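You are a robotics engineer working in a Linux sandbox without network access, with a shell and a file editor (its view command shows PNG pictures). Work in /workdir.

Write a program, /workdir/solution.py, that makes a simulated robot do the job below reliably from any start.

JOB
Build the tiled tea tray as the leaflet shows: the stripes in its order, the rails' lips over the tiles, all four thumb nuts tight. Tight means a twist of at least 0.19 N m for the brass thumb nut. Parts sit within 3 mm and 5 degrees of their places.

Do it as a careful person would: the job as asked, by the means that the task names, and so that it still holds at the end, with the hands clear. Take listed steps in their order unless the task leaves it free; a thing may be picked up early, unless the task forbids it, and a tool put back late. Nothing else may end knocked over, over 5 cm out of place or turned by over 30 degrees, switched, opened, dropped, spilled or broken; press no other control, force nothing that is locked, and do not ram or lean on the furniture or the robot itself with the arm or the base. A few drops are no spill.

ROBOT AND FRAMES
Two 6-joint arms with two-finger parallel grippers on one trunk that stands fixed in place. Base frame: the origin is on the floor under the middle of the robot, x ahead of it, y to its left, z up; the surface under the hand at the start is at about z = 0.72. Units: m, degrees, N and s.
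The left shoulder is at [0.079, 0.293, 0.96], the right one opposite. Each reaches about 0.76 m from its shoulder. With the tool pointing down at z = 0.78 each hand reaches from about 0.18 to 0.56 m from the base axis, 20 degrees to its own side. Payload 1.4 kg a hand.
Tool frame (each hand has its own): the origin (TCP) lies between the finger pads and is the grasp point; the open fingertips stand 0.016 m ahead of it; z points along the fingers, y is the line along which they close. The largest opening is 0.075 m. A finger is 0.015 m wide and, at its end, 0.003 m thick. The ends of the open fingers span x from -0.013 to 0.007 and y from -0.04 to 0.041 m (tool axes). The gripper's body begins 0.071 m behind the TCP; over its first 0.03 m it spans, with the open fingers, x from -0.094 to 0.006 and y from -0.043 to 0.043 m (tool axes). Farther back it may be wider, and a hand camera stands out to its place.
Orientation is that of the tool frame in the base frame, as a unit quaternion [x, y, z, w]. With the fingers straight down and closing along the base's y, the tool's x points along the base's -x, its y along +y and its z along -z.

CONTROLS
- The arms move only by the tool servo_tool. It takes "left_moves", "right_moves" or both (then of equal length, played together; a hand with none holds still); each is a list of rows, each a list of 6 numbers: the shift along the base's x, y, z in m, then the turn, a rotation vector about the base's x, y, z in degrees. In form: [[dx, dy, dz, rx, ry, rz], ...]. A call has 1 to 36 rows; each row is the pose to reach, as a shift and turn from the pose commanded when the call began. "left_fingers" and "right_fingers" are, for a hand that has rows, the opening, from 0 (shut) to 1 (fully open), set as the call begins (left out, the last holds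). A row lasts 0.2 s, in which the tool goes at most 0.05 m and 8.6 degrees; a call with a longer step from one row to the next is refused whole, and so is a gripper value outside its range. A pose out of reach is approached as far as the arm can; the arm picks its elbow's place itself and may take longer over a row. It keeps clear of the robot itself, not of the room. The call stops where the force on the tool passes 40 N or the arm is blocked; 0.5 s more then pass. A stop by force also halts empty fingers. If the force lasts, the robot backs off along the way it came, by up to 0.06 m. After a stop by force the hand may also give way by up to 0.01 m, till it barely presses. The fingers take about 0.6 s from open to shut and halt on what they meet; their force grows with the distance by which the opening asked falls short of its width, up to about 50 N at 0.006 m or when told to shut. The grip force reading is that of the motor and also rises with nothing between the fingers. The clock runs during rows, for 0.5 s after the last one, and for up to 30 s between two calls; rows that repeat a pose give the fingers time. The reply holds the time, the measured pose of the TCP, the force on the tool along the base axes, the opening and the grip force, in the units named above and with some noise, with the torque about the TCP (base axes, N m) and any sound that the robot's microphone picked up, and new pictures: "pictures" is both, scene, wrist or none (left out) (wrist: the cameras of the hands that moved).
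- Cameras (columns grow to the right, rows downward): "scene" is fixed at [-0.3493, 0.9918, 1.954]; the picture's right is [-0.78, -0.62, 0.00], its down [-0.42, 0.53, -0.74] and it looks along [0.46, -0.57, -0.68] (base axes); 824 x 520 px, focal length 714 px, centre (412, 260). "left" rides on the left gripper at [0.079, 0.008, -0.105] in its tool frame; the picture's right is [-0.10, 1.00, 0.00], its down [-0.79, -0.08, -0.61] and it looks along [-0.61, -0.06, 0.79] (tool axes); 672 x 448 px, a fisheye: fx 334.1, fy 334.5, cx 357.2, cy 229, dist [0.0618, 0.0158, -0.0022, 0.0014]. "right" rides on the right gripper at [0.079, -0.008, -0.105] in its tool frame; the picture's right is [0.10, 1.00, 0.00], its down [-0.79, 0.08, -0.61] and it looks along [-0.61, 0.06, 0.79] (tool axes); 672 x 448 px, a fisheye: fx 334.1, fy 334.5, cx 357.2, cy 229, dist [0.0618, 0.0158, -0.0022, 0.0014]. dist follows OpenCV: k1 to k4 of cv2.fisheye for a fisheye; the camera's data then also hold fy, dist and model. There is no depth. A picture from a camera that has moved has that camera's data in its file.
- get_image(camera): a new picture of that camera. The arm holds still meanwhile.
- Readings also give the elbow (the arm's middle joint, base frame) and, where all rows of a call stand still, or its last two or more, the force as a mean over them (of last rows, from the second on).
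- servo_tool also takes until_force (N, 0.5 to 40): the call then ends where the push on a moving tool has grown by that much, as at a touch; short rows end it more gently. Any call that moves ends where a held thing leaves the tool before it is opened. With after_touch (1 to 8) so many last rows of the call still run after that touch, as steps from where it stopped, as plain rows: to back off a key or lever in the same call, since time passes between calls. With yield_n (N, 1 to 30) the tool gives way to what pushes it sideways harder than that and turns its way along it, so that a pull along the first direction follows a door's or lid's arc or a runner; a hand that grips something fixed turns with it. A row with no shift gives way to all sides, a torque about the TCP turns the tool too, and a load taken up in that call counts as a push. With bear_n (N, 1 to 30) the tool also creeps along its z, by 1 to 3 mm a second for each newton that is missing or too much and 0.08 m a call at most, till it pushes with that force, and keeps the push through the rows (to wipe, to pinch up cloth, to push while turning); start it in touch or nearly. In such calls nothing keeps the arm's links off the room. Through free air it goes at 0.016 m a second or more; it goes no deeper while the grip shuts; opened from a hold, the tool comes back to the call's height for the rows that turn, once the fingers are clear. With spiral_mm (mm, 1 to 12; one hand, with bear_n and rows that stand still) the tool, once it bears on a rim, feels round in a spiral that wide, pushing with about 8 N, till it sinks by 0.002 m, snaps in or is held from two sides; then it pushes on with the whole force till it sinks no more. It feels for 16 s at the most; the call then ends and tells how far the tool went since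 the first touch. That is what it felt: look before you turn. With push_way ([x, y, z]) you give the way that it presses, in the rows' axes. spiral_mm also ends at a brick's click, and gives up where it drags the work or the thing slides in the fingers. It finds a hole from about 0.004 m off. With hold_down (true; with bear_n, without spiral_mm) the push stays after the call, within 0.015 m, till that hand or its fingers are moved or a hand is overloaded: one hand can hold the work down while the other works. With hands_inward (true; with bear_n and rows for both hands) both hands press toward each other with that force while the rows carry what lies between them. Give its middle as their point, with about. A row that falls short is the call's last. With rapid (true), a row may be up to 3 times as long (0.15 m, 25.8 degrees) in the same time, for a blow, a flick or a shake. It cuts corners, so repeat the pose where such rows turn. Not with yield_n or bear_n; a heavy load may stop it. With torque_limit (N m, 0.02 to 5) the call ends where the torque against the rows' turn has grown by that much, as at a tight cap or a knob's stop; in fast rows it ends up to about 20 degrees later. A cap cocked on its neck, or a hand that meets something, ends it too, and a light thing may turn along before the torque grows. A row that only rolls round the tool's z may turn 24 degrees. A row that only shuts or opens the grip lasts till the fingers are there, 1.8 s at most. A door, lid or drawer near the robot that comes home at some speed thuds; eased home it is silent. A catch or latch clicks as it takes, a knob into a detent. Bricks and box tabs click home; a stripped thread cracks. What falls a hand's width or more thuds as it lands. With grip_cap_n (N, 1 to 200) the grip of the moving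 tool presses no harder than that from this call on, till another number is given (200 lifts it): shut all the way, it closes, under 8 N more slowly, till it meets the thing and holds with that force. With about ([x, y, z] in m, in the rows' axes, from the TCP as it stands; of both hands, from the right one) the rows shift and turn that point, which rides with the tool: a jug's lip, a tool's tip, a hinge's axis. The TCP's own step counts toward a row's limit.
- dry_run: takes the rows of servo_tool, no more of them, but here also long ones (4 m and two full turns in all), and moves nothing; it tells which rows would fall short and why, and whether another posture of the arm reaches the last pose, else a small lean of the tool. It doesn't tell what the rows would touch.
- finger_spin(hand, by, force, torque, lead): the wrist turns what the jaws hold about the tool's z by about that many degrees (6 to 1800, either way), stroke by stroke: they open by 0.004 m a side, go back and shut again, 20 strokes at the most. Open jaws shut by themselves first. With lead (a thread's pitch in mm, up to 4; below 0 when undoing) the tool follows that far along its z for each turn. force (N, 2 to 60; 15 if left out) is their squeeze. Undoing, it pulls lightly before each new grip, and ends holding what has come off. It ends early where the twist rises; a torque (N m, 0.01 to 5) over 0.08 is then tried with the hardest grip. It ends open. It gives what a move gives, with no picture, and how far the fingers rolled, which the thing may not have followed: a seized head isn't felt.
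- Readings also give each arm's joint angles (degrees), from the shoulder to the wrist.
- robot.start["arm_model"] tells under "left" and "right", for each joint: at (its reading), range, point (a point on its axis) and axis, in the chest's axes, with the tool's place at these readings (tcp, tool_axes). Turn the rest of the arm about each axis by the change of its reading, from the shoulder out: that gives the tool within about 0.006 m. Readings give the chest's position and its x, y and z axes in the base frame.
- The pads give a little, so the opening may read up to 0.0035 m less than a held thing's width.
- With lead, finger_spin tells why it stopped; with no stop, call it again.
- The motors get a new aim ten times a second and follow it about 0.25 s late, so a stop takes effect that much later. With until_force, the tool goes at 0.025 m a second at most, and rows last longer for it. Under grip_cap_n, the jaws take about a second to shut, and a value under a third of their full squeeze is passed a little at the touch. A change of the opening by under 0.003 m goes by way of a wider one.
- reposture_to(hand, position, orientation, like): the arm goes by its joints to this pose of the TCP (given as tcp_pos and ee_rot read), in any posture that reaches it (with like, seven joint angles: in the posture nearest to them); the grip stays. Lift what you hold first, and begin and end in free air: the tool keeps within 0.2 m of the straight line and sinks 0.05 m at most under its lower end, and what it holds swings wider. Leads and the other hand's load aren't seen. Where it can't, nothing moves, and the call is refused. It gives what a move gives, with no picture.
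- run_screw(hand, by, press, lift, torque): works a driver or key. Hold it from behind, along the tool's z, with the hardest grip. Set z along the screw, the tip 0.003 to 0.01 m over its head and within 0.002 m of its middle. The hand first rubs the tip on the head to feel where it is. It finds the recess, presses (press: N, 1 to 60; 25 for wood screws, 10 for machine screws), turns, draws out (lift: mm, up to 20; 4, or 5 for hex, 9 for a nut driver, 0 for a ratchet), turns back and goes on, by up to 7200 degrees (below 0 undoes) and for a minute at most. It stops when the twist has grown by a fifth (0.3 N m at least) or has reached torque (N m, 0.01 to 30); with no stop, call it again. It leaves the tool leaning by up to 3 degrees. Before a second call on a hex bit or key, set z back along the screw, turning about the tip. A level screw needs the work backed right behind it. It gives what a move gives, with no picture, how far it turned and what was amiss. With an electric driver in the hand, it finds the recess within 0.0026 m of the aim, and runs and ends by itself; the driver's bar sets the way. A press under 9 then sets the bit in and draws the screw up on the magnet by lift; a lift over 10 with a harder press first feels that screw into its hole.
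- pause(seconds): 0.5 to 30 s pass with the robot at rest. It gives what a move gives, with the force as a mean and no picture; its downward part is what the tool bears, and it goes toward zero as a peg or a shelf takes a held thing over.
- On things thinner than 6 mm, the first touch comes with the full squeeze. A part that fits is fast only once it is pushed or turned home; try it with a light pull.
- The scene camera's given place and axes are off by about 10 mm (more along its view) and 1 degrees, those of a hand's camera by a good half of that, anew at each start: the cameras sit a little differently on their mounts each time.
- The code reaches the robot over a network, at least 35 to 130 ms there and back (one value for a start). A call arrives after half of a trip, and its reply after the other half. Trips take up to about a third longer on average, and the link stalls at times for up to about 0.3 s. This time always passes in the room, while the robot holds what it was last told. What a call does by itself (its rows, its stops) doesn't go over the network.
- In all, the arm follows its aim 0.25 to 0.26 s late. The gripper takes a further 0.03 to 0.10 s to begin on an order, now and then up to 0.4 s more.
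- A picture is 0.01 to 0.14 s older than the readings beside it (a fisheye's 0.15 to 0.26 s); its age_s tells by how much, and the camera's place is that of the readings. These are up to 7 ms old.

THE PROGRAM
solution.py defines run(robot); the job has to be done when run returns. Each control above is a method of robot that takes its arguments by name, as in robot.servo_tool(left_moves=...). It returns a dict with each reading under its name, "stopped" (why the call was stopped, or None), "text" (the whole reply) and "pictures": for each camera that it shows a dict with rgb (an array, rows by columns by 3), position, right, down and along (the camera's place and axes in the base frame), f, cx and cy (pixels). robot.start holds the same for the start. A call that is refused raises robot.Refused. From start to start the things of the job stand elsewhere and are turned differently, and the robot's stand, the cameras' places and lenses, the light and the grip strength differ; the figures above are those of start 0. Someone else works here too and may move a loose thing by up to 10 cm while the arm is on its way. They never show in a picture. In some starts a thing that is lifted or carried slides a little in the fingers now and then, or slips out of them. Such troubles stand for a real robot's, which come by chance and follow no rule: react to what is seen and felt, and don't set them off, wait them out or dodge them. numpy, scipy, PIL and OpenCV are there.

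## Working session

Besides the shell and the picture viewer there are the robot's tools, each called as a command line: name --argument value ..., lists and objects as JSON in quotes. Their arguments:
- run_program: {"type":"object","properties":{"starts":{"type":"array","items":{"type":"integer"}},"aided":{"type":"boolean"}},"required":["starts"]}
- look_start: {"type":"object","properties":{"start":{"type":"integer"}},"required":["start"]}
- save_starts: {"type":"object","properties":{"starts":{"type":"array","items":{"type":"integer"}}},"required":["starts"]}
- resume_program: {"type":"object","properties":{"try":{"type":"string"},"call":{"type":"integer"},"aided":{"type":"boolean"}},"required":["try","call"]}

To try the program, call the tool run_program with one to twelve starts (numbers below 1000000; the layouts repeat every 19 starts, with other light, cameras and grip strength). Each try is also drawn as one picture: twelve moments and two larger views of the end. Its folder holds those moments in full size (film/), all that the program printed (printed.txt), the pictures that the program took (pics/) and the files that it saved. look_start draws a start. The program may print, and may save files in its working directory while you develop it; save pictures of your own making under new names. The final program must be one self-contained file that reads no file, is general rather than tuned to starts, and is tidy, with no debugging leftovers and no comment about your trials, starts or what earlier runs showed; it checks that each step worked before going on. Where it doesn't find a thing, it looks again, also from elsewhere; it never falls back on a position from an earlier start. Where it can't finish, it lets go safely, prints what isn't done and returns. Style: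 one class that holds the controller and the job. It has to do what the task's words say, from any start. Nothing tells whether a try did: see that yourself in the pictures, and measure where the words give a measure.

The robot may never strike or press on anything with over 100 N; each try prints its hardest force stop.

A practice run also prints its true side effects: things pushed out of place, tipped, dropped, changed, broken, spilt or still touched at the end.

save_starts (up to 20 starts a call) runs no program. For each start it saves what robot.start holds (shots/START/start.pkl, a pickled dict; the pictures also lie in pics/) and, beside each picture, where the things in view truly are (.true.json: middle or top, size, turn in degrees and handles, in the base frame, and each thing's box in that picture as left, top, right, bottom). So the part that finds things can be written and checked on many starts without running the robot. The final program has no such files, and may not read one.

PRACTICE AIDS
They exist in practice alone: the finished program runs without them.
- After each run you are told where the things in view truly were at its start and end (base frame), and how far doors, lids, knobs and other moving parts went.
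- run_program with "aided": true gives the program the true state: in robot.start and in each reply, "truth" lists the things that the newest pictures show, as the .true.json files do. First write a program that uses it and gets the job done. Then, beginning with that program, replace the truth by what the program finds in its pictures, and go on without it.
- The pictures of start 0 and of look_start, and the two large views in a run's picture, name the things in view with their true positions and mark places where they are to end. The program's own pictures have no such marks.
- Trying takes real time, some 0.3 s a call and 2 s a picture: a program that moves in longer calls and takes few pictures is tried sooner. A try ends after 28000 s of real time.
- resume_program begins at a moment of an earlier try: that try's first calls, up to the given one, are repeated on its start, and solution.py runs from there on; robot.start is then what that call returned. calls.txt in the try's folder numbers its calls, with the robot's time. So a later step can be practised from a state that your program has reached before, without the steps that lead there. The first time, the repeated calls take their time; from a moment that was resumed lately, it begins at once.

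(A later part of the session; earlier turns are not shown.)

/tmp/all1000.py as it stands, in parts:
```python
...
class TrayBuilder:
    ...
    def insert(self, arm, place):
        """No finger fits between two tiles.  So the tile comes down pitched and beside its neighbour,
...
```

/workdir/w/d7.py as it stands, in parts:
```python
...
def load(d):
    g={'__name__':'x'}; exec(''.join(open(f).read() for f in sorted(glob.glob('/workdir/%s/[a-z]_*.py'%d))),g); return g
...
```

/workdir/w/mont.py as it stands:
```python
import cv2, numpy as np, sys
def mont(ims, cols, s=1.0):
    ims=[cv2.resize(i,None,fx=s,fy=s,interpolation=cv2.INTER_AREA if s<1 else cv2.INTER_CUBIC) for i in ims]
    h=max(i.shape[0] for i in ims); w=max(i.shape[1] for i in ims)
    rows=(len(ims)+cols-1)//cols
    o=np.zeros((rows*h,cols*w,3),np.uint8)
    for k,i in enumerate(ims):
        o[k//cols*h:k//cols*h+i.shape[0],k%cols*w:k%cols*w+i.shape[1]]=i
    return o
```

run_program --starts '[154,155,156,157,158,159,160,161,162,163,164,165]'

```text
start 154: the program ran to its end; ended at 1454 s after 577 calls; force stops 0; side effects: none; picture: runs/022_start154/film.png
truly, at the start (base frame, m): walnut base board middle [0.424, 0.046, 0.746], turned -87.0 degrees; wide white tile middle [0.597, 0.324, 0.733], turned -81.0 degrees; narrow grey tile middle [0.538, 0.252, 0.733], turned -90.0 degrees; wide white tile middle [0.538, 0.419, 0.733], turned -90.0 degrees; narrow black tile middle [0.538, 0.379, 0.733], turned -90.0 degrees; wide beige tile middle [0.614, 0.097, 0.725], turned -78.0 degrees; narrow black tile middle [0.382, 0.299, 0.733], turned -90.0 degrees; wide white tile middle [0.382, 0.259, 0.733], turned -90.0 degrees; narrow grey tile middle [0.538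, 0.459, 0.733], turned -90.0 degrees; wide beige tile middle [0.382, 0.372, 0.733], turned -90.0 degrees; narrow grey tile middle [0.382, 0.332, 0.733], turned -90.0 degrees; wide white tile middle [0.382, 0.419, 0.733], turned -90.0 degrees; narrow black tile middle [0.367, 0.466, 0.733], turned 90.0 degrees; long rail middle [0.48, -0.18, 0.735], turned 0.0 degrees; handle bar middle [0.55, -0.303, 0.749], turned -90.0 degrees; long rail middle [0.48, -0.238, 0.735], turned 0.0 degrees
truly, at the end (base frame, m): walnut base board middle [0.424, 0.045, 0.746], turned -87.0 degrees; wide white tile middle [0.431, -0.063, 0.735], turned -86.0 degrees; narrow grey tile middle [0.426, 0.007, 0.735], turned -87.0 degrees; wide white tile middle [0.425, 0.031, 0.735], turned -87.0 degrees; narrow black tile middle [0.432, -0.086, 0.735], turned -86.0 degrees; wide beige tile middle [0.428, -0.016, 0.735], turned -87.0 degrees; narrow black tile middle [0.421, 0.1, 0.735], turned -87.0 degrees; wide white tile middle [0.417, 0.17, 0.735], turned -86.0 degrees; narrow grey tile middle [0.429, -0.039, 0.735], turned -87.0 degrees; wide beige tile middle [0.422, 0.077, 0.735], turned -87.0 degrees; narrow grey tile middle [0.418, 0.147, 0.735], turned -86.0 degrees; wide white tile middle [0.42, 0.124, 0.735], turned -87.0 degrees; narrow black tile middle [0.424, 0.054, 0.735], turned 93.0 degrees; long rail middle [0.504, 0.05, 0.74], turned 93.0 degrees; handle bar middle [0.415, 0.198, 0.768], turned 93.0 degrees; long rail middle [0.343, 0.041, 0.74], turned -87.0 degrees
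Trouble with tile 7: the tile is not where it was.
A nut is tight, at 0.34 N m.
A nut is tight, at 0.34 N m.
A nut is tight, at 0.32 N m.
A nut is tight, at 0.32 N m.
The tray is built.

start 155: the program ran to its end; ended at 1536 s after 620 calls; force stops 0; side effects: none; picture: runs/022_start155/film.png
truly, at the start (base frame, m): walnut base board middle [0.43, 0.045, 0.746], turned -88.0 degrees; wide white tile middle [0.538, 0.292, 0.733], turned -90.0 degrees; narrow grey tile middle [0.602, 0.161, 0.725], turned 139.0 degrees; wide white tile middle [0.538, 0.419, 0.733], turned -90.0 degrees; narrow black tile middle [0.538, 0.379, 0.733], turned -90.0 degrees; wide beige tile middle [0.538, 0.339, 0.733], turned -90.0 degrees; narrow black tile middle [0.382, 0.299, 0.733], turned -90.0 degrees; wide white tile middle [0.382, 0.259, 0.733], turned -90.0 degrees; narrow grey tile middle [0.538, 0.459, 0.733], turned -90.0 degrees; wide beige tile middle [0.382, 0.372, 0.733], turned -90.0 degrees; narrow grey tile middle [0.656, 0.317, 0.725], turned -170.0 degrees; wide white tile middle [0.382, 0.419, 0.733], turned -90.0 degrees; narrow black tile middle [0.382, 0.459, 0.733], turned -90.0 degrees; long rail middle [0.48, -0.18, 0.735], turned 0.0 degrees; handle bar middle [0.55, -0.303, 0.749], turned -90.0 degrees; long rail middle [0.48, -0.238, 0.735], turned 0.0 degrees
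truly, at the end (base frame, m): walnut base board middle [0.43, 0.045, 0.746], turned -88.0 degrees; wide white tile middle [0.431, 0.03, 0.735], turned -88.0 degrees; narrow grey tile middle [0.432, 0.007, 0.735], turned 92.0 degrees; wide white tile middle [0.434, -0.063, 0.735], turned -88.0 degrees; narrow black tile middle [0.435, -0.087, 0.735], turned -88.0 degrees; wide beige tile middle [0.432, -0.017, 0.735], turned -88.0 degrees; narrow black tile middle [0.429, 0.1, 0.735], turned -88.0 degrees; wide white tile middle [0.427, 0.169, 0.735], turned -87.0 degrees; narrow grey tile middle [0.428, 0.146, 0.735], turned -87.0 degrees; wide beige tile middle [0.43, 0.077, 0.735], turned -88.0 degrees; narrow grey tile middle [0.433, -0.04, 0.735], turned -88.0 degrees; wide white tile middle [0.429, 0.123, 0.735], turned -88.0 degrees; narrow black tile middle [0.43, 0.054, 0.735], turned -88.0 degrees; long rail middle [0.511, 0.048, 0.74], turned 92.0 degrees; handle bar middle [0.427, 0.199, 0.768], turned 92.0 degrees; long rail middle [0.35, 0.042, 0.74], turned -88.0 degrees
A nut is tight, at 0.34 N m.
A nut is tight, at 0.30 N m.
A nut is tight, at 0.34 N m.
A nut is tight, at 0.30 N m.
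The tray is built.

start 156: the program ran to its end; ended at 1431 s after 585 calls; force stops 0; side effects: none; picture: runs/022_start156/film.png
truly, at the start (base frame, m): walnut base board middle [0.37, 0.04, 0.746], turned -90.0 degrees; wide white tile middle [0.55, 0.138, 0.725], turned 159.0 degrees; narrow grey tile middle [0.537, 0.271, 0.733], turned -93.0 degrees; wide white tile middle [0.482, 0.42, 0.733], turned -89.0 degrees; narrow black tile middle [0.483, 0.38, 0.733], turned -89.0 degrees; wide beige tile middle [0.484, 0.34, 0.733], turned -89.0 degrees; narrow black tile middle [0.243, 0.113, 0.725], turned 172.0 degrees; wide white tile middle [0.33, 0.257, 0.733], turned -89.0 degrees; narrow grey tile middle [0.481, 0.46, 0.733], turned -89.0 degrees; wide beige tile middle [0.327, 0.37, 0.733], turned -89.0 degrees; narrow grey tile middle [0.328, 0.33, 0.733], turned -89.0 degrees; wide white tile middle [0.326, 0.417, 0.733], turned -89.0 degrees; narrow black tile middle [0.325, 0.457, 0.733], turned -89.0 degrees; long rail middle [0.43, -0.18, 0.735], turned 0.0 degrees; handle bar middle [0.5, -0.303, 0.749], turned -90.0 degrees; long rail middle [0.43, -0.238, 0.735], turned 0.0 degrees
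truly, at the end (base frame, m): walnut base board middle [0.368, 0.041, 0.746], turned -91.0 degrees; wide white tile middle [0.367, -0.068, 0.735], turned -91.0 degrees; narrow grey tile middle [0.367, -0.044, 0.735], turned -91.0 degrees; wide white tile middle [0.368, 0.026, 0.735], turned -91.0 degrees; narrow black tile middle [0.367, -0.091, 0.735], turned -91.0 degrees; wide beige tile middle [0.368, -0.02, 0.735], turned -91.0 degrees; narrow black tile middle [0.369, 0.096, 0.735], turned -91.0 degrees; wide white tile middle [0.37, 0.166, 0.735], turned -91.0 degrees; narrow grey tile middle [0.368, 0.003, 0.735], turned -91.0 degrees; wide beige tile middle [0.369, 0.072, 0.735], turned -90.0 degrees; narrow grey tile middle [0.37, 0.143, 0.735], turned -91.0 degrees; wide white tile middle [0.37, 0.12, 0.735], turned -91.0 degrees; narrow black tile middle [0.369, 0.049, 0.735], turned -91.0 degrees; long rail middle [0.449, 0.039, 0.74], turned 89.0 degrees; handle bar middle [0.369, 0.193, 0.768], turned 89.0 degrees; long rail middle [0.287, 0.041, 0.74], turned -91.0 degrees
A nut is tight, at 0.36 N m.
Trouble with nut 2: the nut is not where it was.
A nut is tight, at 0.31 N m.
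A nut is tight, at 0.30 N m.
A nut is tight, at 0.30 N m.
The tray is built.

start 157: the program ran to its end; ended at 1464 s after 578 calls; force stops 0; side effects: none; picture: runs/022_start157/film.png
truly, at the start (base frame, m): walnut base board middle [0.461, 0.087, 0.746], turned -94.0 degrees; wide white tile middle [0.582, 0.342, 0.733], turned -89.0 degrees; narrow grey tile middle [0.582, 0.302, 0.733], turned -89.0 degrees; wide white tile middle [0.581, 0.469, 0.733], turned -89.0 degrees; narrow black tile middle [0.722, 0.234, 0.725], turned 19.0 degrees; wide beige tile middle [0.582, 0.389, 0.733], turned -89.0 degrees; narrow black tile middle [0.426, 0.348, 0.733], turned -89.0 degrees; wide white tile middle [0.426, 0.308, 0.733], turned -89.0 degrees; narrow grey tile middle [0.58, 0.509, 0.733], turned -89.0 degrees; wide beige tile middle [0.425, 0.421, 0.733], turned -89.0 degrees; narrow grey tile middle [0.426, 0.381, 0.733], turned -89.0 degrees; wide white tile middle [0.425, 0.468, 0.733], turned -89.0 degrees; narrow black tile middle [0.424, 0.508, 0.733], turned -89.0 degrees; long rail middle [0.53, -0.13, 0.735], turned 0.0 degrees; handle bar middle [0.6, -0.253, 0.749], turned -90.0 degrees; long rail middle [0.53, -0.188, 0.735], turned 0.0 degrees
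truly, at the end (base frame, m): walnut base board middle [0.461, 0.087, 0.746], turned -94.0 degrees; wide white tile middle [0.461, 0.072, 0.735], turned -94.0 degrees; narrow grey tile middle [0.459, 0.049, 0.735], turned -94.0 degrees; wide white tile middle [0.454, -0.021, 0.735], turned -94.0 degrees; narrow black tile middle [0.452, -0.044, 0.735], turned 86.0 degrees; wide beige tile middle [0.457, 0.026, 0.735], turned -94.0 degrees; narrow black tile middle [0.466, 0.143, 0.735], turned -94.0 degrees; wide white tile middle [0.471, 0.212, 0.735], turned -95.0 degrees; narrow grey tile middle [0.456, 0.003, 0.735], turned -94.0 degrees; wide beige tile middle [0.464, 0.119, 0.735], turned -94.0 degrees; narrow grey tile middle [0.47, 0.189, 0.735], turned -94.0 degrees; wide white tile middle [0.468, 0.166, 0.735], turned -94.0 degrees; narrow black tile middle [0.463, 0.096, 0.735], turned -94.0 degrees; long rail middle [0.542, 0.082, 0.74], turned 86.0 degrees; handle bar middle [0.449, -0.066, 0.768], turned -94.0 degrees; long rail middle [0.381, 0.093, 0.74], turned -94.0 degrees
A nut is tight, at 0.36 N m.
A nut is tight, at 0.32 N m.
A nut is tight, at 0.37 N m.
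A nut is tight, at 0.31 N m.
The tray is built.

start 158: the program ran to its end; ended at 1395 s after 430 calls; force stops 5, the hardest at 60 N; side effects: inlay strip11 on the floor; picture: runs/022_start158/film.png
truly, at the start (base frame, m): walnut base board middle [0.37, -0.01, 0.746], turned -90.0 degrees; wide white tile middle [0.488, 0.242, 0.733], turned -90.0 degrees; narrow grey tile middle [0.488, 0.202, 0.733], turned -90.0 degrees; wide white tile middle [0.488, 0.369, 0.733], turned -90.0 degrees; narrow black tile middle [0.488, 0.329, 0.733], turned -90.0 degrees; wide beige tile middle [0.488, 0.289, 0.733], turned -90.0 degrees; narrow black tile middle [0.546, 0.107, 0.725], turned 139.0 degrees; wide white tile middle [0.332, 0.209, 0.733], turned -90.0 degrees; narrow grey tile middle [0.488, 0.409, 0.733], turned -90.0 degrees; wide beige tile middle [0.332, 0.322, 0.733], turned -90.0 degrees; narrow grey tile middle [0.332, 0.282, 0.733], turned -90.0 degrees; wide white tile middle [0.332, 0.369, 0.733], turned -90.0 degrees; narrow black tile middle [0.332, 0.409, 0.733], turned -90.0 degrees; long rail middle [0.43, -0.23, 0.735], turned 0.0 degrees; handle bar middle [0.5, -0.353, 0.749], turned -90.0 degrees; long rail middle [0.43, -0.288, 0.735], turned 0.0 degrees
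truly, at the end (base frame, m): walnut base board middle [0.37, -0.01, 0.746], turned -90.0 degrees; wide white tile middle [0.371, 0.068, 0.735], turned -90.0 degrees; narrow grey tile middle [0.371, -0.048, 0.735], turned -90.0 degrees; wide white tile middle [0.371, -0.024, 0.735], turned -90.0 degrees; narrow black tile middle [0.371, -0.001, 0.735], turned -90.0 degrees; wide beige tile middle [0.371, -0.071, 0.735], turned -90.0 degrees; narrow black tile middle [0.546, 0.107, 0.725], turned 139.0 degrees; wide white tile middle [0.371, 0.115, 0.735], turned -90.0 degrees; narrow grey tile middle [0.371, -0.096, 0.735], turned -90.0 degrees; wide beige tile middle [0.371, 0.022, 0.735], turned -90.0 degrees; narrow grey tile middle [0.371, 0.091, 0.735], turned -90.0 degrees; wide white tile middle [0.159, 0.347, 0.005], turned -153.0 degrees; narrow black tile middle [0.37, 0.045, 0.735], turned -90.0 degrees; long rail middle [0.43, -0.23, 0.735], turned 0.0 degrees; handle bar middle [0.5, -0.353, 0.749], turned -90.0 degrees; long rail middle [0.43, -0.288, 0.735], turned 0.0 degrees
Trouble with tile 1: the tile has slipped.
Trouble with tile 2: the tile has slipped.
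Trouble with tile 7: the tile has slipped.
Trouble with tile 11: the tile is out of reach.
Trouble with tile 11: the tile is out of reach.
Trouble with tile 11: the tile is out of reach.
Trouble with tile 11: the tile is out of reach.
Trouble with tile 11: the tile is out of reach.
Trouble with tile 11: the left hand was stopped.
Trouble with tile 11: the left hand was stopped.
Trouble with tile 11: the left hand was stopped.
Trouble with tile 11: the left hand was stopped.
Trouble with tile 11: the left hand was stopped.
Gave up, as the left hand was stopped.  Not done: tile 11, tile 12, the check of the tiles, the front rail, the back rail, the left bar, the right bar, nut 1, nut 2, nut 3, nut 4

start 159: the program ran to its end; ended at 1585 s after 640 calls; force stops 0; side effects: none; picture: runs/022_start159/film.png
truly, at the start (base frame, m): walnut base board middle [0.461, 0.008, 0.746], turned -89.0 degrees; wide white tile middle [0.65, 0.141, 0.725], turned 93.0 degrees; narrow grey tile middle [0.594, 0.208, 0.733], turned -90.0 degrees; wide white tile middle [0.593, 0.375, 0.733], turned -90.0 degrees; narrow black tile middle [0.593, 0.335, 0.733], turned -90.0 degrees; wide beige tile middle [0.593, 0.295, 0.733], turned -90.0 degrees; narrow black tile middle [0.438, 0.254, 0.733], turned -90.0 degrees; wide white tile middle [0.438, 0.214, 0.733], turned -90.0 degrees; narrow grey tile middle [0.592, 0.415, 0.733], turned -90.0 degrees; wide beige tile middle [0.437, 0.327, 0.733], turned -90.0 degrees; narrow grey tile middle [0.437, 0.287, 0.733], turned -90.0 degrees; wide white tile middle [0.437, 0.374, 0.733], turned -90.0 degrees; narrow black tile middle [0.436, 0.414, 0.733], turned -90.0 degrees; long rail middle [0.53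, -0.23, 0.735], turned 0.0 degrees; handle bar middle [0.6, -0.353, 0.749], turned -90.0 degrees; long rail middle [0.53, -0.288, 0.735], turned 0.0 degrees
truly, at the end (base frame, m): walnut base board middle [0.461, 0.008, 0.746], turned -89.0 degrees; wide white tile middle [0.462, -0.1, 0.735], turned 91.0 degrees; narrow grey tile middle [0.462, -0.03, 0.735], turned -89.0 degrees; wide white tile middle [0.462, -0.006, 0.735], turned -89.0 degrees; narrow black tile middle [0.463, -0.124, 0.735], turned -89.0 degrees; wide beige tile middle [0.462, -0.053, 0.735], turned -89.0 degrees; narrow black tile middle [0.461, 0.063, 0.735], turned -89.0 degrees; wide white tile middle [0.461, 0.087, 0.735], turned -90.0 degrees; narrow grey tile middle [0.462, -0.076, 0.735], turned -89.0 degrees; wide beige tile middle [0.461, 0.04, 0.735], turned -89.0 degrees; narrow grey tile middle [0.461, 0.11, 0.735], turned -89.0 degrees; wide white tile middle [0.459, 0.133, 0.735], turned -89.0 degrees; narrow black tile middle [0.461, 0.017, 0.735], turned -89.0 degrees; long rail middle [0.542, 0.009, 0.74], turned 91.0 degrees; handle bar middle [0.461, 0.161, 0.768], turned 90.0 degrees; long rail middle [0.381, 0.006, 0.74], turned -89.0 degrees
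Trouble with tile 6: the tile is not where it was.
Trouble with tile 11: something beside the tile is in the way of the fingers.
A nut is tight, at 0.32 N m.
A nut is tight, at 0.33 N m.
A nut is tight, at 0.32 N m.
A nut is tight, at 0.31 N m.
The tray is built.

start 160: the program ran to its end; ended at 1506 s after 611 calls; force stops 0; side effects: none; picture: runs/022_start160/film.png
truly, at the start (base frame, m): walnut base board middle [0.47, 0.09, 0.746], turned -90.0 degrees; wide white tile middle [0.598, 0.352, 0.733], turned -89.0 degrees; narrow grey tile middle [0.598, 0.312, 0.733], turned -89.0 degrees; wide white tile middle [0.596, 0.479, 0.733], turned -89.0 degrees; narrow black tile middle [0.649, 0.207, 0.725], turned 19.0 degrees; wide beige tile middle [0.597, 0.399, 0.733], turned -89.0 degrees; narrow black tile middle [0.442, 0.357, 0.733], turned -89.0 degrees; wide white tile middle [0.442, 0.317, 0.733], turned -89.0 degrees; narrow grey tile middle [0.596, 0.519, 0.733], turned -89.0 degrees; wide beige tile middle [0.441, 0.43, 0.733], turned -89.0 degrees; narrow grey tile middle [0.441, 0.39, 0.733], turned -89.0 degrees; wide white tile middle [0.44, 0.477, 0.733], turned -89.0 degrees; narrow black tile middle [0.44, 0.517, 0.733], turned -89.0 degrees; long rail middle [0.53, -0.13, 0.735], turned 0.0 degrees; handle bar middle [0.6, -0.253, 0.749], turned -90.0 degrees; long rail middle [0.53, -0.188, 0.735], turned 0.0 degrees
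truly, at the end (base frame, m): walnut base board middle [0.469, 0.09, 0.746], turned -90.0 degrees; wide white tile middle [0.47, 0.075, 0.735], turned -90.0 degrees; narrow grey tile middle [0.47, 0.052, 0.735], turned -90.0 degrees; wide white tile middle [0.47, -0.019, 0.735], turned -90.0 degrees; narrow black tile middle [0.469, -0.042, 0.735], turned 90.0 degrees; wide beige tile middle [0.47, 0.029, 0.735], turned -90.0 degrees; narrow black tile middle [0.469, 0.145, 0.735], turned -90.0 degrees; wide white tile middle [0.47, 0.215, 0.735], turned -90.0 degrees; narrow grey tile middle [0.469, 0.005, 0.735], turned -90.0 degrees; wide beige tile middle [0.47, 0.122, 0.735], turned -90.0 degrees; narrow grey tile middle [0.469, 0.192, 0.735], turned -90.0 degrees; wide white tile middle [0.47, 0.168, 0.735], turned -90.0 degrees; narrow black tile middle [0.47, 0.098, 0.735], turned -90.0 degrees; long rail middle [0.549, 0.089, 0.74], turned 90.0 degrees; handle bar middle [0.469, -0.063, 0.768], turned -90.0 degrees; long rail middle [0.389, 0.089, 0.74], turned -90.0 degrees
Trouble with tile 5: the tile is not where it was.
A nut is tight, at 0.39 N m.
A nut is tight, at 0.33 N m.
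A nut is tight, at 0.32 N m.
A nut is tight, at 0.39 N m.
The tray is built.

start 161: the program ran to its end; ended at 1674 s after 688 calls; force stops 0; side effects: none; picture: runs/022_start161/film.png
truly, at the start (base frame, m): walnut base board middle [0.456, -0.047, 0.746], turned -88.0 degrees; wide white tile middle [0.591, 0.2, 0.733], turned -89.0 degrees; narrow grey tile middle [0.631, 0.038, 0.725], turned 151.0 degrees; wide white tile middle [0.588, 0.327, 0.733], turned -89.0 degrees; narrow black tile middle [0.589, 0.287, 0.733], turned -89.0 degrees; wide beige tile middle [0.59, 0.247, 0.733], turned -89.0 degrees; narrow black tile middle [0.435, 0.203, 0.733], turned -89.0 degrees; wide white tile middle [0.436, 0.163, 0.733], turned -89.0 degrees; narrow grey tile middle [0.587, 0.367, 0.733], turned -89.0 degrees; wide beige tile middle [0.433, 0.276, 0.733], turned -89.0 degrees; narrow grey tile middle [0.434, 0.236, 0.733], turned -89.0 degrees; wide white tile middle [0.432, 0.323, 0.733], turned -89.0 degrees; narrow black tile middle [0.431, 0.363, 0.733], turned -89.0 degrees; long rail middle [0.53, -0.28, 0.735], turned 0.0 degrees; handle bar middle [0.6, -0.403, 0.749], turned -90.0 degrees; long rail middle [0.53, -0.338, 0.735], turned 0.0 degrees
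truly, at the end (base frame, m): walnut base board middle [0.455, -0.047, 0.746], turned -89.0 degrees; wide white tile middle [0.456, -0.154, 0.735], turned -89.0 degrees; narrow grey tile middle [0.457, -0.131, 0.735], turned 91.0 degrees; wide white tile middle [0.455, -0.062, 0.735], turned -89.0 degrees; narrow black tile middle [0.458, -0.179, 0.735], turned -89.0 degrees; wide beige tile middle [0.456, -0.108, 0.735], turned -89.0 degrees; narrow black tile middle [0.455, -0.039, 0.735], turned -89.0 degrees; wide white tile middle [0.453, 0.031, 0.735], turned -89.0 degrees; narrow grey tile middle [0.456, -0.085, 0.735], turned -89.0 degrees; wide beige tile middle [0.454, -0.016, 0.735], turned -89.0 degrees; narrow grey tile middle [0.453, 0.055, 0.735], turned -89.0 degrees; wide white tile middle [0.452, 0.078, 0.735], turned -89.0 degrees; narrow black tile middle [0.454, 0.008, 0.735], turned -89.0 degrees; long rail middle [0.374, -0.048, 0.74], turned -89.0 degrees; handle bar middle [0.452, 0.105, 0.768], turned -89.0 degrees; long rail middle [0.535, -0.045, 0.74], turned 91.0 degrees
Trouble with tile 9: the tile has slipped.
Trouble with the left bar: the bar has slipped.
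Trouble with the right bar: the bar is not where it was.
Trouble with nut 1: a place is out of the right hand's reach.
A nut is tight, at 0.35 N m.
A nut is tight, at 0.36 N m.
A nut is tight, at 0.32 N m.
A nut is tight, at 0.34 N m.
The tray is built.

start 162: the program ran to its end; ended at 1845 s after 724 calls; force stops 0; side effects: none; picture: runs/022_start162/film.png
truly, at the start (base frame, m): walnut base board middle [0.485, -0.049, 0.746], turned -88.0 degrees; wide white tile middle [0.588, 0.192, 0.733], turned -90.0 degrees; narrow grey tile middle [0.665, 0.079, 0.729], turned 8.0 degrees; wide white tile middle [0.588, 0.319, 0.733], turned -90.0 degrees; narrow black tile middle [0.588, 0.279, 0.733], turned -90.0 degrees; wide beige tile middle [0.672, 0.239, 0.732], turned 90.0 degrees; narrow black tile middle [0.432, 0.199, 0.733], turned -90.0 degrees; wide white tile middle [0.432, 0.159, 0.733], turned -90.0 degrees; narrow grey tile middle [0.588, 0.359, 0.733], turned -90.0 degrees; wide beige tile middle [0.432, 0.272, 0.733], turned -90.0 degrees; narrow grey tile middle [0.335, 0.295, 0.725], turned -2.0 degrees; wide white tile middle [0.432, 0.319, 0.733], turned -90.0 degrees; narrow black tile middle [0.432, 0.359, 0.733], turned -90.0 degrees; long rail middle [0.53, -0.28, 0.735], turned 0.0 degrees; handle bar middle [0.6, -0.403, 0.749], turned -90.0 degrees; long rail middle [0.53, -0.338, 0.735], turned 0.0 degrees
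truly, at the end (base frame, m): walnut base board middle [0.485, -0.049, 0.746], turned -88.0 degrees; wide white tile middle [0.489, -0.156, 0.735], turned -89.0 degrees; narrow grey tile middle [0.488, -0.133, 0.735], turned 92.0 degrees; wide white tile middle [0.486, -0.064, 0.735], turned -88.0 degrees; narrow black tile middle [0.489, -0.181, 0.735], turned -89.0 degrees; wide beige tile middle [0.486, -0.11, 0.735], turned 92.0 degrees; narrow black tile middle [0.485, -0.04, 0.735], turned -88.0 degrees; wide white tile middle [0.483, 0.03, 0.735], turned -88.0 degrees; narrow grey tile middle [0.486, -0.087, 0.735], turned -88.0 degrees; wide beige tile middle [0.485, -0.017, 0.735], turned -88.0 degrees; narrow grey tile middle [0.483, 0.053, 0.735], turned -88.0 degrees; wide white tile middle [0.482, 0.076, 0.735], turned -88.0 degrees; narrow black tile middle [0.484, 0.007, 0.735], turned -88.0 degrees; long rail middle [0.405, -0.052, 0.74], turned -88.0 degrees; handle bar middle [0.481, 0.103, 0.768], turned -89.0 degrees; long rail middle [0.566, -0.046, 0.74], turned 92.0 degrees
Trouble with the right bar: the bar is not where it was.
A nut is tight, at 0.31 N m.
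A nut is tight, at 0.30 N m.
A nut is tight, at 0.32 N m.
Trouble with nut 4: the nut has slipped.
Trouble with nut 4: a nut has left its stud.
A nut is tight, at 0.37 N m.
The tray is built.

start 163: the program ran to its end; ended at 1732 s after 681 calls; force stops 0; side effects: none; picture: runs/022_start163/film.png
truly, at the start (base frame, m): walnut base board middle [0.42, -0.11, 0.746], turned -90.0 degrees; wide white tile middle [0.538, 0.141, 0.733], turned -90.0 degrees; narrow grey tile middle [0.538, 0.101, 0.733], turned -90.0 degrees; wide white tile middle [0.538, 0.268, 0.733], turned -90.0 degrees; narrow black tile middle [0.677, 0.165, 0.725], turned -169.0 degrees; wide beige tile middle [0.538, 0.188, 0.733], turned -90.0 degrees; narrow black tile middle [0.382, 0.148, 0.733], turned -90.0 degrees; wide white tile middle [0.382, 0.108, 0.733], turned -90.0 degrees; narrow grey tile middle [0.538, 0.308, 0.733], turned -90.0 degrees; wide beige tile middle [0.382, 0.221, 0.733], turned -90.0 degrees; narrow grey tile middle [0.382, 0.181, 0.733], turned -90.0 degrees; wide white tile middle [0.382, 0.268, 0.733], turned -90.0 degrees; narrow black tile middle [0.382, 0.308, 0.733], turned -90.0 degrees; long rail middle [0.48, -0.33, 0.735], turned 0.0 degrees; handle bar middle [0.55, -0.453, 0.749], turned -90.0 degrees; long rail middle [0.48, -0.388, 0.735], turned 0.0 degrees
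truly, at the end (base frame, m): walnut base board middle [0.422, -0.109, 0.746], turned -90.0 degrees; wide white tile middle [0.422, -0.217, 0.735], turned -90.0 degrees; narrow grey tile middle [0.422, -0.194, 0.735], turned -90.0 degrees; wide white tile middle [0.423, -0.124, 0.735], turned -90.0 degrees; narrow black tile middle [0.422, -0.241, 0.735], turned -91.0 degrees; wide beige tile middle [0.422, -0.17, 0.735], turned -90.0 degrees; narrow black tile middle [0.423, -0.101, 0.735], turned -90.0 degrees; wide white tile middle [0.423, -0.031, 0.735], turned -90.0 degrees; narrow grey tile middle [0.423, -0.147, 0.735], turned -90.0 degrees; wide beige tile middle [0.423, -0.078, 0.735], turned -90.0 degrees; narrow grey tile middle [0.423, -0.008, 0.735], turned -90.0 degrees; wide white tile middle [0.423, 0.015, 0.735], turned -90.0 degrees; narrow black tile middle [0.423, -0.054, 0.735], turned -90.0 degrees; long rail middle [0.342, -0.108, 0.74], turned -90.0 degrees; handle bar middle [0.424, 0.044, 0.768], turned -90.0 degrees; long rail middle [0.503, -0.11, 0.74], turned 90.0 degrees
Trouble with tile 10: the tile is not where it was.
Trouble with nut 1: the nut does not go over its studs.
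A nut is tight, at 0.34 N m.
A nut is tight, at 0.32 N m.
A nut is tight, at 0.34 N m.
A nut is tight, at 0.36 N m.
The tray is built.

start 164: the program ran to its end; ended at 1419 s after 576 calls; force stops 0; side effects: none; picture: runs/022_start164/film.png
truly, at the start (base frame, m): walnut base board middle [0.42, 0.04, 0.746], turned -90.0 degrees; wide white tile middle [0.538, 0.291, 0.733], turned -90.0 degrees; narrow grey tile middle [0.292, 0.055, 0.725], turned 175.0 degrees; wide white tile middle [0.538, 0.418, 0.733], turned -90.0 degrees; narrow black tile middle [0.702, 0.338, 0.725], turned 17.0 degrees; wide beige tile middle [0.538, 0.338, 0.733], turned -90.0 degrees; narrow black tile middle [0.632, 0.145, 0.725], turned 18.0 degrees; wide white tile middle [0.382, 0.258, 0.733], turned -90.0 degrees; narrow grey tile middle [0.538, 0.458, 0.733], turned -90.0 degrees; wide beige tile middle [0.382, 0.371, 0.733], turned -90.0 degrees; narrow grey tile middle [0.551, 0.244, 0.733], turned 95.0 degrees; wide white tile middle [0.382, 0.418, 0.733], turned -90.0 degrees; narrow black tile middle [0.28, 0.403, 0.725], turned -1.0 degrees; long rail middle [0.48, -0.18, 0.735], turned 0.0 degrees; handle bar middle [0.55, -0.303, 0.749], turned -90.0 degrees; long rail middle [0.48, -0.238, 0.735], turned 0.0 degrees
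truly, at the end (base frame, m): walnut base board middle [0.42, 0.04, 0.746], turned -90.0 degrees; wide white tile middle [0.421, 0.025, 0.735], turned -89.0 degrees; narrow grey tile middle [0.419, 0.142, 0.735], turned -90.0 degrees; wide white tile middle [0.421, -0.068, 0.735], turned -90.0 degrees; narrow black tile middle [0.421, -0.092, 0.735], turned 90.0 degrees; wide beige tile middle [0.421, -0.022, 0.735], turned -90.0 degrees; narrow black tile middle [0.42, 0.048, 0.735], turned 90.0 degrees; wide white tile middle [0.419, 0.165, 0.735], turned -90.0 degrees; narrow grey tile middle [0.421, -0.045, 0.735], turned -90.0 degrees; wide beige tile middle [0.42, 0.072, 0.735], turned -89.0 degrees; narrow grey tile middle [0.421, 0.002, 0.735], turned 91.0 degrees; wide white tile middle [0.42, 0.118, 0.735], turned -89.0 degrees; narrow black tile middle [0.42, 0.095, 0.735], turned -89.0 degrees; long rail middle [0.501, 0.041, 0.74], turned 90.0 degrees; handle bar middle [0.42, 0.192, 0.768], turned 90.0 degrees; long rail middle [0.339, 0.039, 0.74], turned -90.0 degrees
A nut is tight, at 0.31 N m.
A nut is tight, at 0.34 N m.
A nut is tight, at 0.36 N m.
A nut is tight, at 0.38 N m.
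The tray is built.

start 165: the program ran to its end; ended at 1477 s after 598 calls; force stops 0; side effects: none; picture: runs/022_start165/film.png
truly, at the start (base frame, m): walnut base board middle [0.461, -0.012, 0.746], turned -91.0 degrees; wide white tile middle [0.595, 0.247, 0.733], turned -87.0 degrees; narrow grey tile middle [0.597, 0.207, 0.733], turned -87.0 degrees; wide white tile middle [0.588, 0.374, 0.733], turned -87.0 degrees; narrow black tile middle [0.59, 0.334, 0.733], turned -87.0 degrees; wide beige tile middle [0.592, 0.294, 0.733], turned -87.0 degrees; narrow black tile middle [0.444, 0.194, 0.733], turned -97.0 degrees; wide white tile middle [0.65, 0.091, 0.725], turned -97.0 degrees; narrow grey tile middle [0.586, 0.414, 0.733], turned -87.0 degrees; wide beige tile middle [0.435, 0.319, 0.733], turned -87.0 degrees; narrow grey tile middle [0.437, 0.279, 0.733], turned -87.0 degrees; wide white tile middle [0.432, 0.366, 0.733], turned -87.0 degrees; narrow black tile middle [0.43, 0.406, 0.733], turned -87.0 degrees; long rail middle [0.53, -0.23, 0.735], turned 0.0 degrees; handle bar middle [0.6, -0.353, 0.749], turned -90.0 degrees; long rail middle [0.53, -0.288, 0.735], turned 0.0 degrees
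truly, at the end (base frame, m): walnut base board middle [0.46, -0.012, 0.746], turned -91.0 degrees; wide white tile middle [0.46, -0.027, 0.735], turned -92.0 degrees; narrow grey tile middle [0.459, -0.097, 0.735], turned -91.0 degrees; wide white tile middle [0.463, 0.066, 0.735], turned -91.0 degrees; narrow black tile middle [0.457, -0.143, 0.735], turned -91.0 degrees; wide beige tile middle [0.459, -0.073, 0.735], turned -91.0 degrees; narrow black tile middle [0.461, -0.004, 0.735], turned -92.0 degrees; wide white tile middle [0.458, -0.12, 0.735], turned -91.0 degrees; narrow grey tile middle [0.459, -0.05, 0.735], turned -92.0 degrees; wide beige tile middle [0.461, 0.02, 0.735], turned -91.0 degrees; narrow grey tile middle [0.463, 0.089, 0.735], turned -91.0 degrees; wide white tile middle [0.464, 0.113, 0.735], turned -91.0 degrees; narrow black tile middle [0.462, 0.043, 0.735], turned -91.0 degrees; long rail middle [0.541, -0.014, 0.74], turned 89.0 degrees; handle bar middle [0.465, 0.141, 0.768], turned -92.0 degrees; long rail middle [0.379, -0.009, 0.74], turned -91.0 degrees
A nut is tight, at 0.34 N m.
A nut is tight, at 0.38 N m.
A nut is tight, at 0.34 N m.
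A nut is tight, at 0.30 N m.
The tray is built.
```

View /workdir/runs/022_start158/film.png

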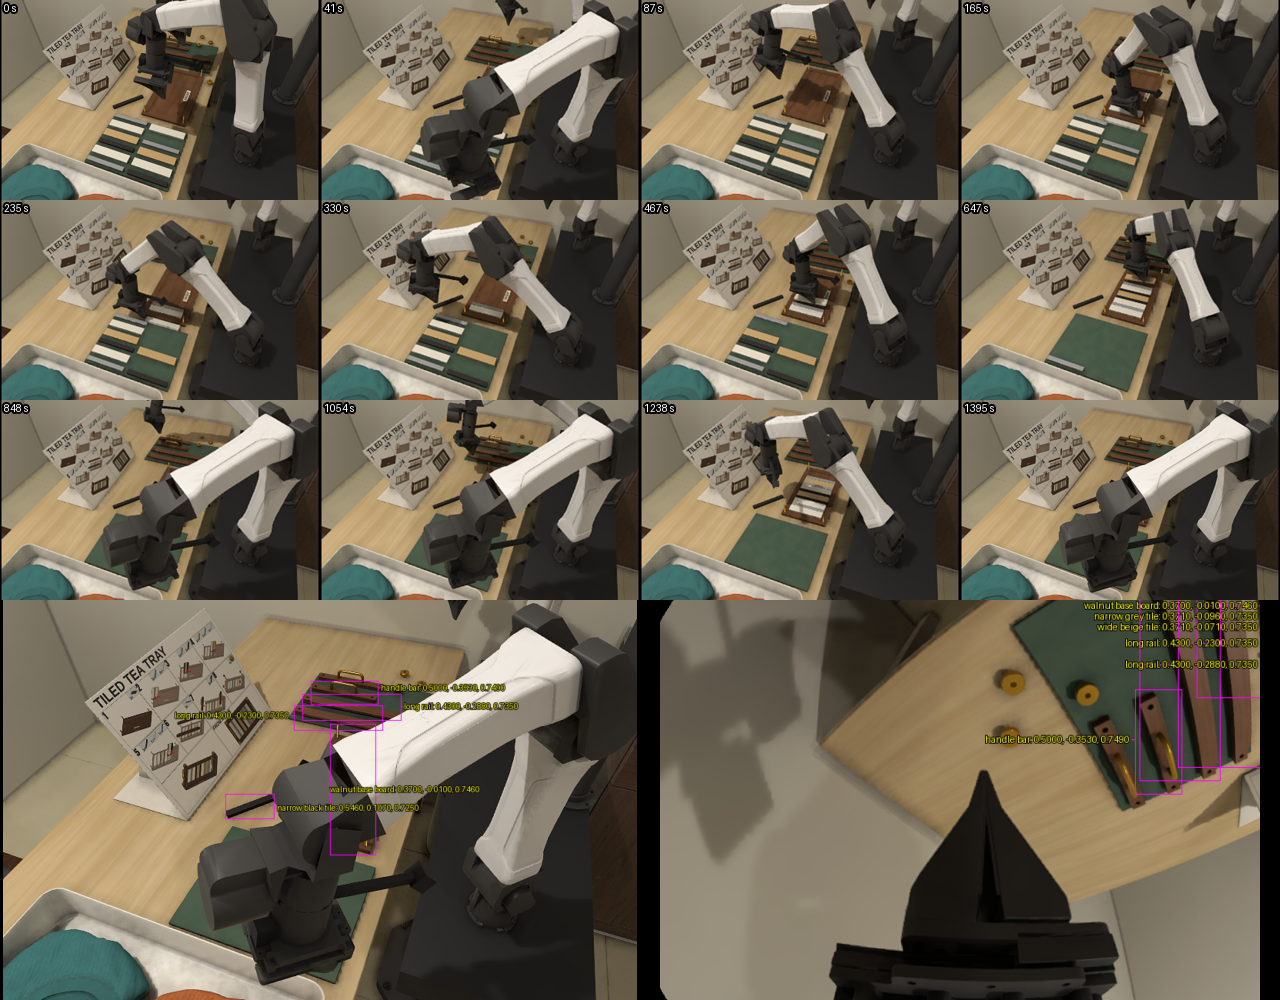

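```bash
cd /workdir; ls runs/022_start158 runs/022_start158/film; ls runs/022_start158/pics | grep png | tr '\n' ' ' | cut -c1-1500; echo; awk '{printf "%s:%s ", $1,$2}' runs/022_start158/calls.txt | cut -c1-900; cat runs/022_start158/pics/$(ls runs/022_start158/pics | grep json | sed -n 30p)
```

```text
runs/022_start158:
calls.txt
film
film.png
pics
printed.txt
solution.py

runs/022_start158/film:
00_0s.png
01_41s.png
02_87s.png
03_165s.png
04_235s.png
05_330s.png
06_467s.png
07_647s.png
08_848s.png
09_1054s.png
10_1238s.png
11_1395s.png
000_left.png 000_right.png 000_scene.png 002_right.png 004_right.png 005_right.png 007_right.png 008_right.png 010_right.png 011_right.png 013_right.png 015_right.png 016_right.png 018_right.png 019_right.png 021_right.png 024_left.png 025_left.png 027_left.png 028_left.png 030_left.png 031_left.png 033_left.png 034_left.png 036_left.png 037_left.png 039_left.png 040_left.png 042_left.png 043_left.png 052_left.png 055_left.png 057_left.png 058_left.png 063_left.png 064_left.png 066_left.png 067_left.png 068_left.png 072_left.png 073_left.png 075_left.png 077_left.png 078_left.png 084_left.png 087_left.png 089_left.png 090_left.png 091_left.png 093_left.png 099_left.png 100_left.png 101_left.png 102_left.png 103_left.png 106_left.png 108_left.png 110_left.png 111_left.png 117_left.png 118_left.png 120_left.png 126_left.png 127_left.png 128_left.png 130_left.png 131_left.png 132_left.png 135_right.png 136_right.png 139_left.png 140_left.png 141_left.png 142_left.png 144_left.png 145_left.png 146_left.png 147_left.png 149_left.png 150_left.png 153_right.png 154_right.png 155_right.png 156_right.png 157_right.png 159_right.png 160_right.png 161_right.png 162_right.png 163_right.png 165_right.png 166_right.png 167_right.png 168_right.png 169_right.png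 171_right.png 173_left.png 179_left.png 181_left.png 182_left.png 183_left.png 187_left.png 188_left.png 189_left.png 190_left.png 192_left.png 193_left.png 197_left.png 199_left.png 200_left.png 203_left.png 204_left.png 205_left.pn

1:3.3 2:6.8 3:10.2 4:13.5 5:17.6 6:20.9 7:23.9 8:27.2 9:33.9 10:37.0 11:41.0 12:44.5 13:47.2 14:51.4 15:55.9 16:60.5 17:64.0 18:67.2 19:71.3 20:74.6 21:77.7 22:80.9 23:87.3 24:90.4 25:94.4 26:97.9 27:100.6 28:104.9 29:121.6 30:123.4 31:124.4 32:125.5 33:126.5 34:127.9 35:129.2 36:132.6 37:134.0 38:135.8 39:139.7 40:143.4 41:147.2 42:149.0 43:150.4 44:151.7 45:154.5 46:156.0 47:157.1 48:158.1 49:159.2 50:160.3 51:161.3 52:162.4 53:164.0 54:165.1 55:166.2 56:167.4 57:169.3 58:172.9 59:174.7 60:175.7 61:177.1 62:178.3 63:180.4 64:181.9 65:183.3 66:186.8 67:190.5 68:196.1 69:199.8 70:205.0 71:206.7 72:207.8 73:209.2 74:210.4 75:213.7 76:215.2 77:216.4 78:217.4 79:218.6 80:219.7 81:220.7 82:222.3 83:223.4 84:224.7 85:226.6 86:232.1 87:233.7 88:234.7 89:238.6 90:240.2 91:244.1 92:247.8 93:253.4 94:254.9 95:256.0 96:259.8 97:261.5 98:265.8 99:269.4 100:275.4 101:279.2 102:286.6 103:290.4 104:29
{"position": [0.2415, 0.3817, 0.8859], "right": [0.1728, 0.9844, -0.0323], "down": [0.8231, -0.1263, 0.5536], "along": [0.5409, -0.1223, -0.8321], "f": 334.1, "cx": 357.2, "cy": 229.0, "fy": 334.5, "dist": [0.0618, 0.0158, -0.0022, 0.0014], "model": "fisheye", "age_s": 0.186}
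```

```bash
cd /workdir; cat > w/pp.py <<'EOF'
import sys,cv2,json,glob,numpy as np
sys.path.insert(0,'/workdir/w')
from mont import mont
run=sys.argv[1]; s=float(sys.argv[2]); cols=int(sys.argv[3]); ims=[]
for n in sys.argv[4:]:
    f=glob.glob('/workdir/runs/%s/pics/%03d_*.png'%(run,int(n)))[0]
    im=cv2.resize(cv2.imread(f),None,fx=s,fy=s,interpolation=cv2.INTER_AREA if s<1 else cv2.INTER_CUBIC); j=json.load(open(f[:-3]+'json'))
    cv2.putText(im,'%s %s'%(f.split('/')[-1][:5],np.round(j['position'],2)),(4,16),0,.5,(255,0,255),1); ims.append(im)
cv2.imwrite('/workdir/w/a.png',mont(ims,cols))
EOF
python w/pp.py 022_start158 0.95 2 43 52 55 57; for f in $(ls runs/022_start158/pics/*.json | tail -75); do python -c "
import json,sys;j=json.load(open('$f'));print('$(basename $f .json)'[:5],*['%.2f'%x for x in j['position']],end=' | ')"; done; echo; awk '$1>330{printf "%s:%s ", $1,$2}' runs/022_start158/calls.txt
```

```text
385_r 0.21 -0.26 0.93 | 386_r 0.19 -0.38 0.93 | 387_r 0.43 -0.11 0.93 | 388_r 0.47 -0.21 0.93 | 389_r 0.47 -0.25 0.93 | 391_r 0.47 -0.36 0.93 | 392_r 0.34 -0.36 0.93 | 393_r 0.30 -0.46 0.93 | 394_r 0.33 -0.24 0.93 | 395_r 0.34 -0.35 0.93 | 396_r 0.19 -0.11 0.93 | 397_r 0.27 -0.20 0.93 | 400_r 0.44 -0.15 0.93 | 401_r 0.48 -0.26 0.93 | 402_r 0.42 -0.10 0.93 | 403_r 0.47 -0.21 0.93 | 406_l 0.20 0.37 0.93 | 407_l 0.20 0.26 0.93 | 408_l 0.47 0.21 0.93 | 409_l 0.41 0.11 0.93 | 411_r 0.44 -0.14 0.93 | 412_r 0.47 -0.25 0.93 | 414_l 0.47 0.35 0.93 | 415_l 0.45 0.24 0.93 | 416_l 0.48 0.30 0.93 | 418_l 0.45 0.19 0.93 | 419_l 0.31 0.46 0.93 | 420_l 0.34 0.34 0.93 | 421_l 0.35 0.34 0.93 | 422_l 0.33 0.23 0.93 | 423_l 0.29 0.19 0.93 | 424_l 0.20 0.11 0.93 | 426_r 0.21 -0.27 0.93 | 427_r 0.19 -0.38 0.93 | 428_r 0.42 -0.11 0.93 | 429_r 0.47 -0.21 0.93 | 430_r 0.47 -0.25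 0.93 | 432_r 0.47 -0.37 0.93 | 433_r 0.34 -0.36 0.93 | 434_r 0.30 -0.46 0.93 | 435_r 0.33 -0.23 0.93 | 436_r 0.33 -0.35 0.93 | 437_r 0.19 -0.11 0.93 | 438_r 0.27 -0.20 0.93 | 441_r 0.42 -0.11 0.93 | 442_r 0.47 -0.21 0.93 | 444_l 0.20 0.37 0.93 | 445_l 0.20 0.26 0.93 | 446_l 0.47 0.21 0.93 | 448_l 0.41 0.11 0.93 | 449_l 0.47 0.36 0.93 | 450_l 0.45 0.24 0.93 | 451_l 0.31 0.45 0.93 | 452_l 0.34 0.34 0.93 | 453_l 0.35 0.34 0.93 | 454_l 0.33 0.23 0.93 | 455_l 0.29 0.19 0.93 | 456_l 0.20 0.11 0.94 | 458_r 0.21 -0.27 0.93 | 459_r 0.19 -0.38 0.93 | 460_r 0.42 -0.11 0.93 | 461_r 0.47 -0.21 0.93 | 463_r 0.47 -0.25 0.93 | 464_r 0.47 -0.36 0.93 | 465_r 0.34 -0.36 0.93 | 466_r 0.30 -0.46 0.93 | 467_r 0.33 -0.24 0.93 | 468_r 0.34 -0.35 0.93 | 469_r 0.19 -0.11 0.93 | 470_r 0.27 -0.20 0.93 | 472_l 0.17 0.53 0.92 | 475_l 0.17 0.53 0.92 | 478_l 0.17 0.53 0.92 | 482_l 0.17 0.53 0.92 | 485_l 0.17 0.53 0.92 | 
331:967.0 332:970.7 333:977.1 334:980.2 335:984.1 336:990.8 337:994.5 338:1000.1 339:1004.0 340:1010.1 341:1014.0 342:1018.5 343:1022.4 344:1027.8 345:1031.6 346:1035.9 347:1037.0 348:1041.4 349:1045.1 350:1050.2 351:1054.2 352:1059.6 353:1063.6 354:1067.3 355:1073.8 356:1077.6 357:1083.1 358:1087.7 359:1091.5 360:1097.0 361:1101.0 362:1104.7 363:1110.4 364:1114.2 365:1119.0 366:1122.7 367:1128.6 368:1132.3 369:1138.8 370:1142.5 371:1149.4 372:1152.5 373:1156.2 374:1163.2 375:1166.9 376:1172.6 377:1176.3 378:1182.4 379:1186.3 380:1190.8 381:1194.5 382:1200.3 383:1204.2 384:1208.8 385:1209.9 386:1214.2 387:1217.9 388:1223.3 389:1227.3 390:1231.1 391:1237.8 392:1241.8 393:1246.8 394:1250.5 395:1255.6 396:1259.3 397:1265.5 398:1269.1 399:1275.7 400:1279.5 401:1286.7 402:1289.7 403:1293.7 404:1301.3 405:1305.0 406:1310.9 407:1314.8 408:1321.0 409:1325.0 410:1329.5 411:1333.2 412:1338.8 413:1342.5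 414:1352.6 415:1355.5 416:1356.9 417:1358.2 418:1363.7 419:1365.1 420:1366.4 421:1372.0 422:1373.4 423:1374.6 424:1380.4 425:1381.8 426:1383.1 427:1388.6 428:1390.0 429:1391.3 430:1395.3 
```

View /workdir/w/a.png

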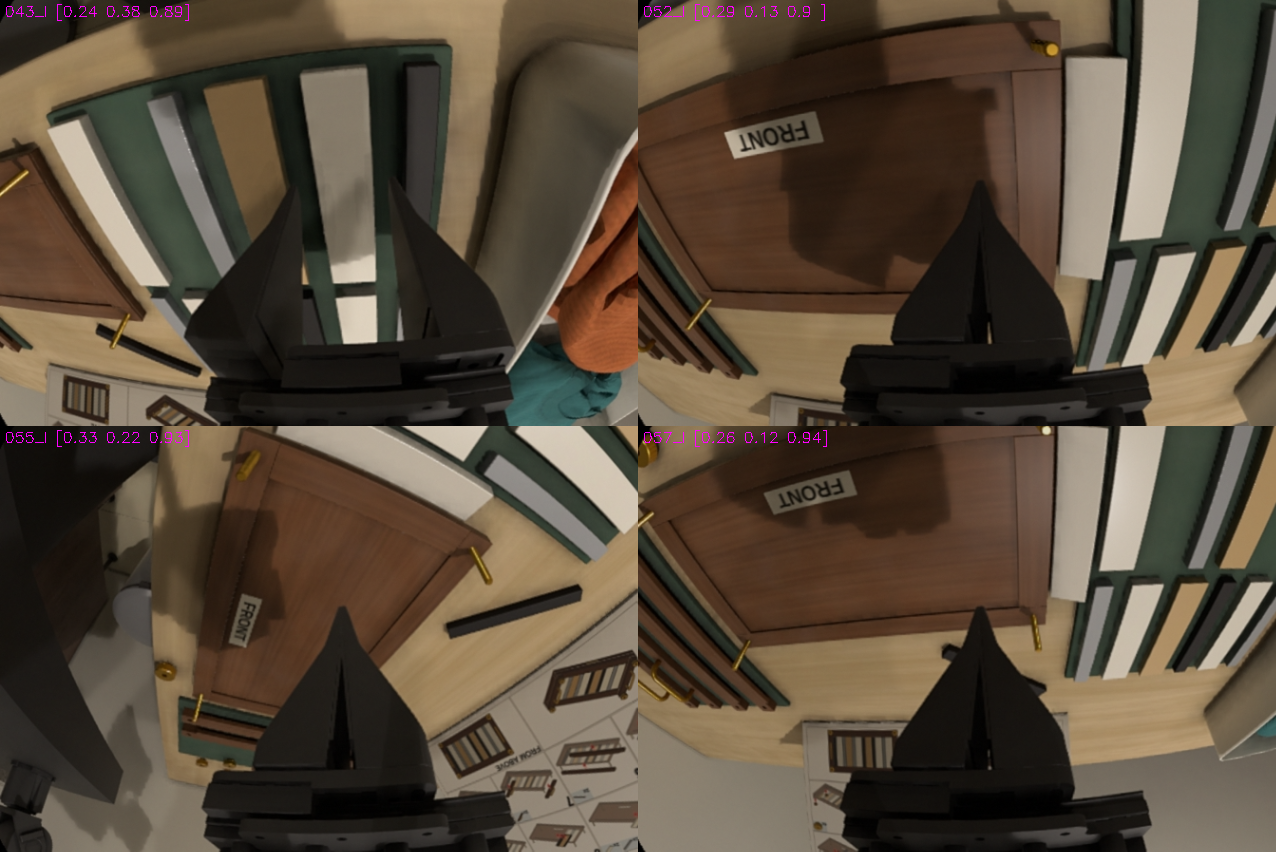

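```bash
cd /workdir; python - <<'EOF'
import glob,json
for f in sorted(glob.glob('runs/022_start158/pics/*.json')):
    n=int(f.split('/')[-1][:3])
    if 195<n<262: print(f.split('/')[-1][:5],*['%.2f'%x for x in json.load(open(f))['position']],end=' | ')
EOF
```

```text
197_l 0.30 0.06 0.89 | 199_l 0.30 0.06 0.88 | 200_l 0.29 0.06 0.88 | 203_l 0.30 0.06 0.88 | 204_l 0.30 0.06 0.88 | 205_l 0.30 0.06 0.88 | 207_l 0.30 0.06 0.90 | 208_l 0.24 0.33 0.88 | 213_l 0.30 0.04 0.90 | 214_l 0.29 0.04 0.88 | 216_l 0.29 0.04 0.88 | 217_l 0.29 0.04 0.88 | 220_l 0.30 0.04 0.88 | 221_l 0.30 0.04 0.88 | 222_l 0.30 0.04 0.88 | 224_l 0.30 0.04 0.90 | 225_l 0.40 0.34 0.88 | 229_l 0.29 0.01 0.90 | 230_l 0.29 0.01 0.88 | 231_l 0.29 0.01 0.88 | 235_l 0.30 0.01 0.88 | 236_l 0.30 0.02 0.88 | 237_l 0.30 0.02 0.88 | 239_l 0.30 0.02 0.90 | 240_l 0.40 0.38 0.88 | 245_l 0.39 0.16 0.93 | 248_l 0.41 0.24 0.93 | 249_l 0.36 0.14 0.93 | 251_l 0.39 0.33 0.89 | 256_l 0.29 -0.01 0.90 | 257_l 0.29 -0.01 0.88 | 258_l 0.29 -0.01 0.88 | 259_l 0.29 -0.01 0.88 | 
```

```bash
cd /workdir; python w/pp.py 022_start158 0.63 3 58 63 64 66 67 68 72 73 75 77 78 84
```

```text
(no output)
```

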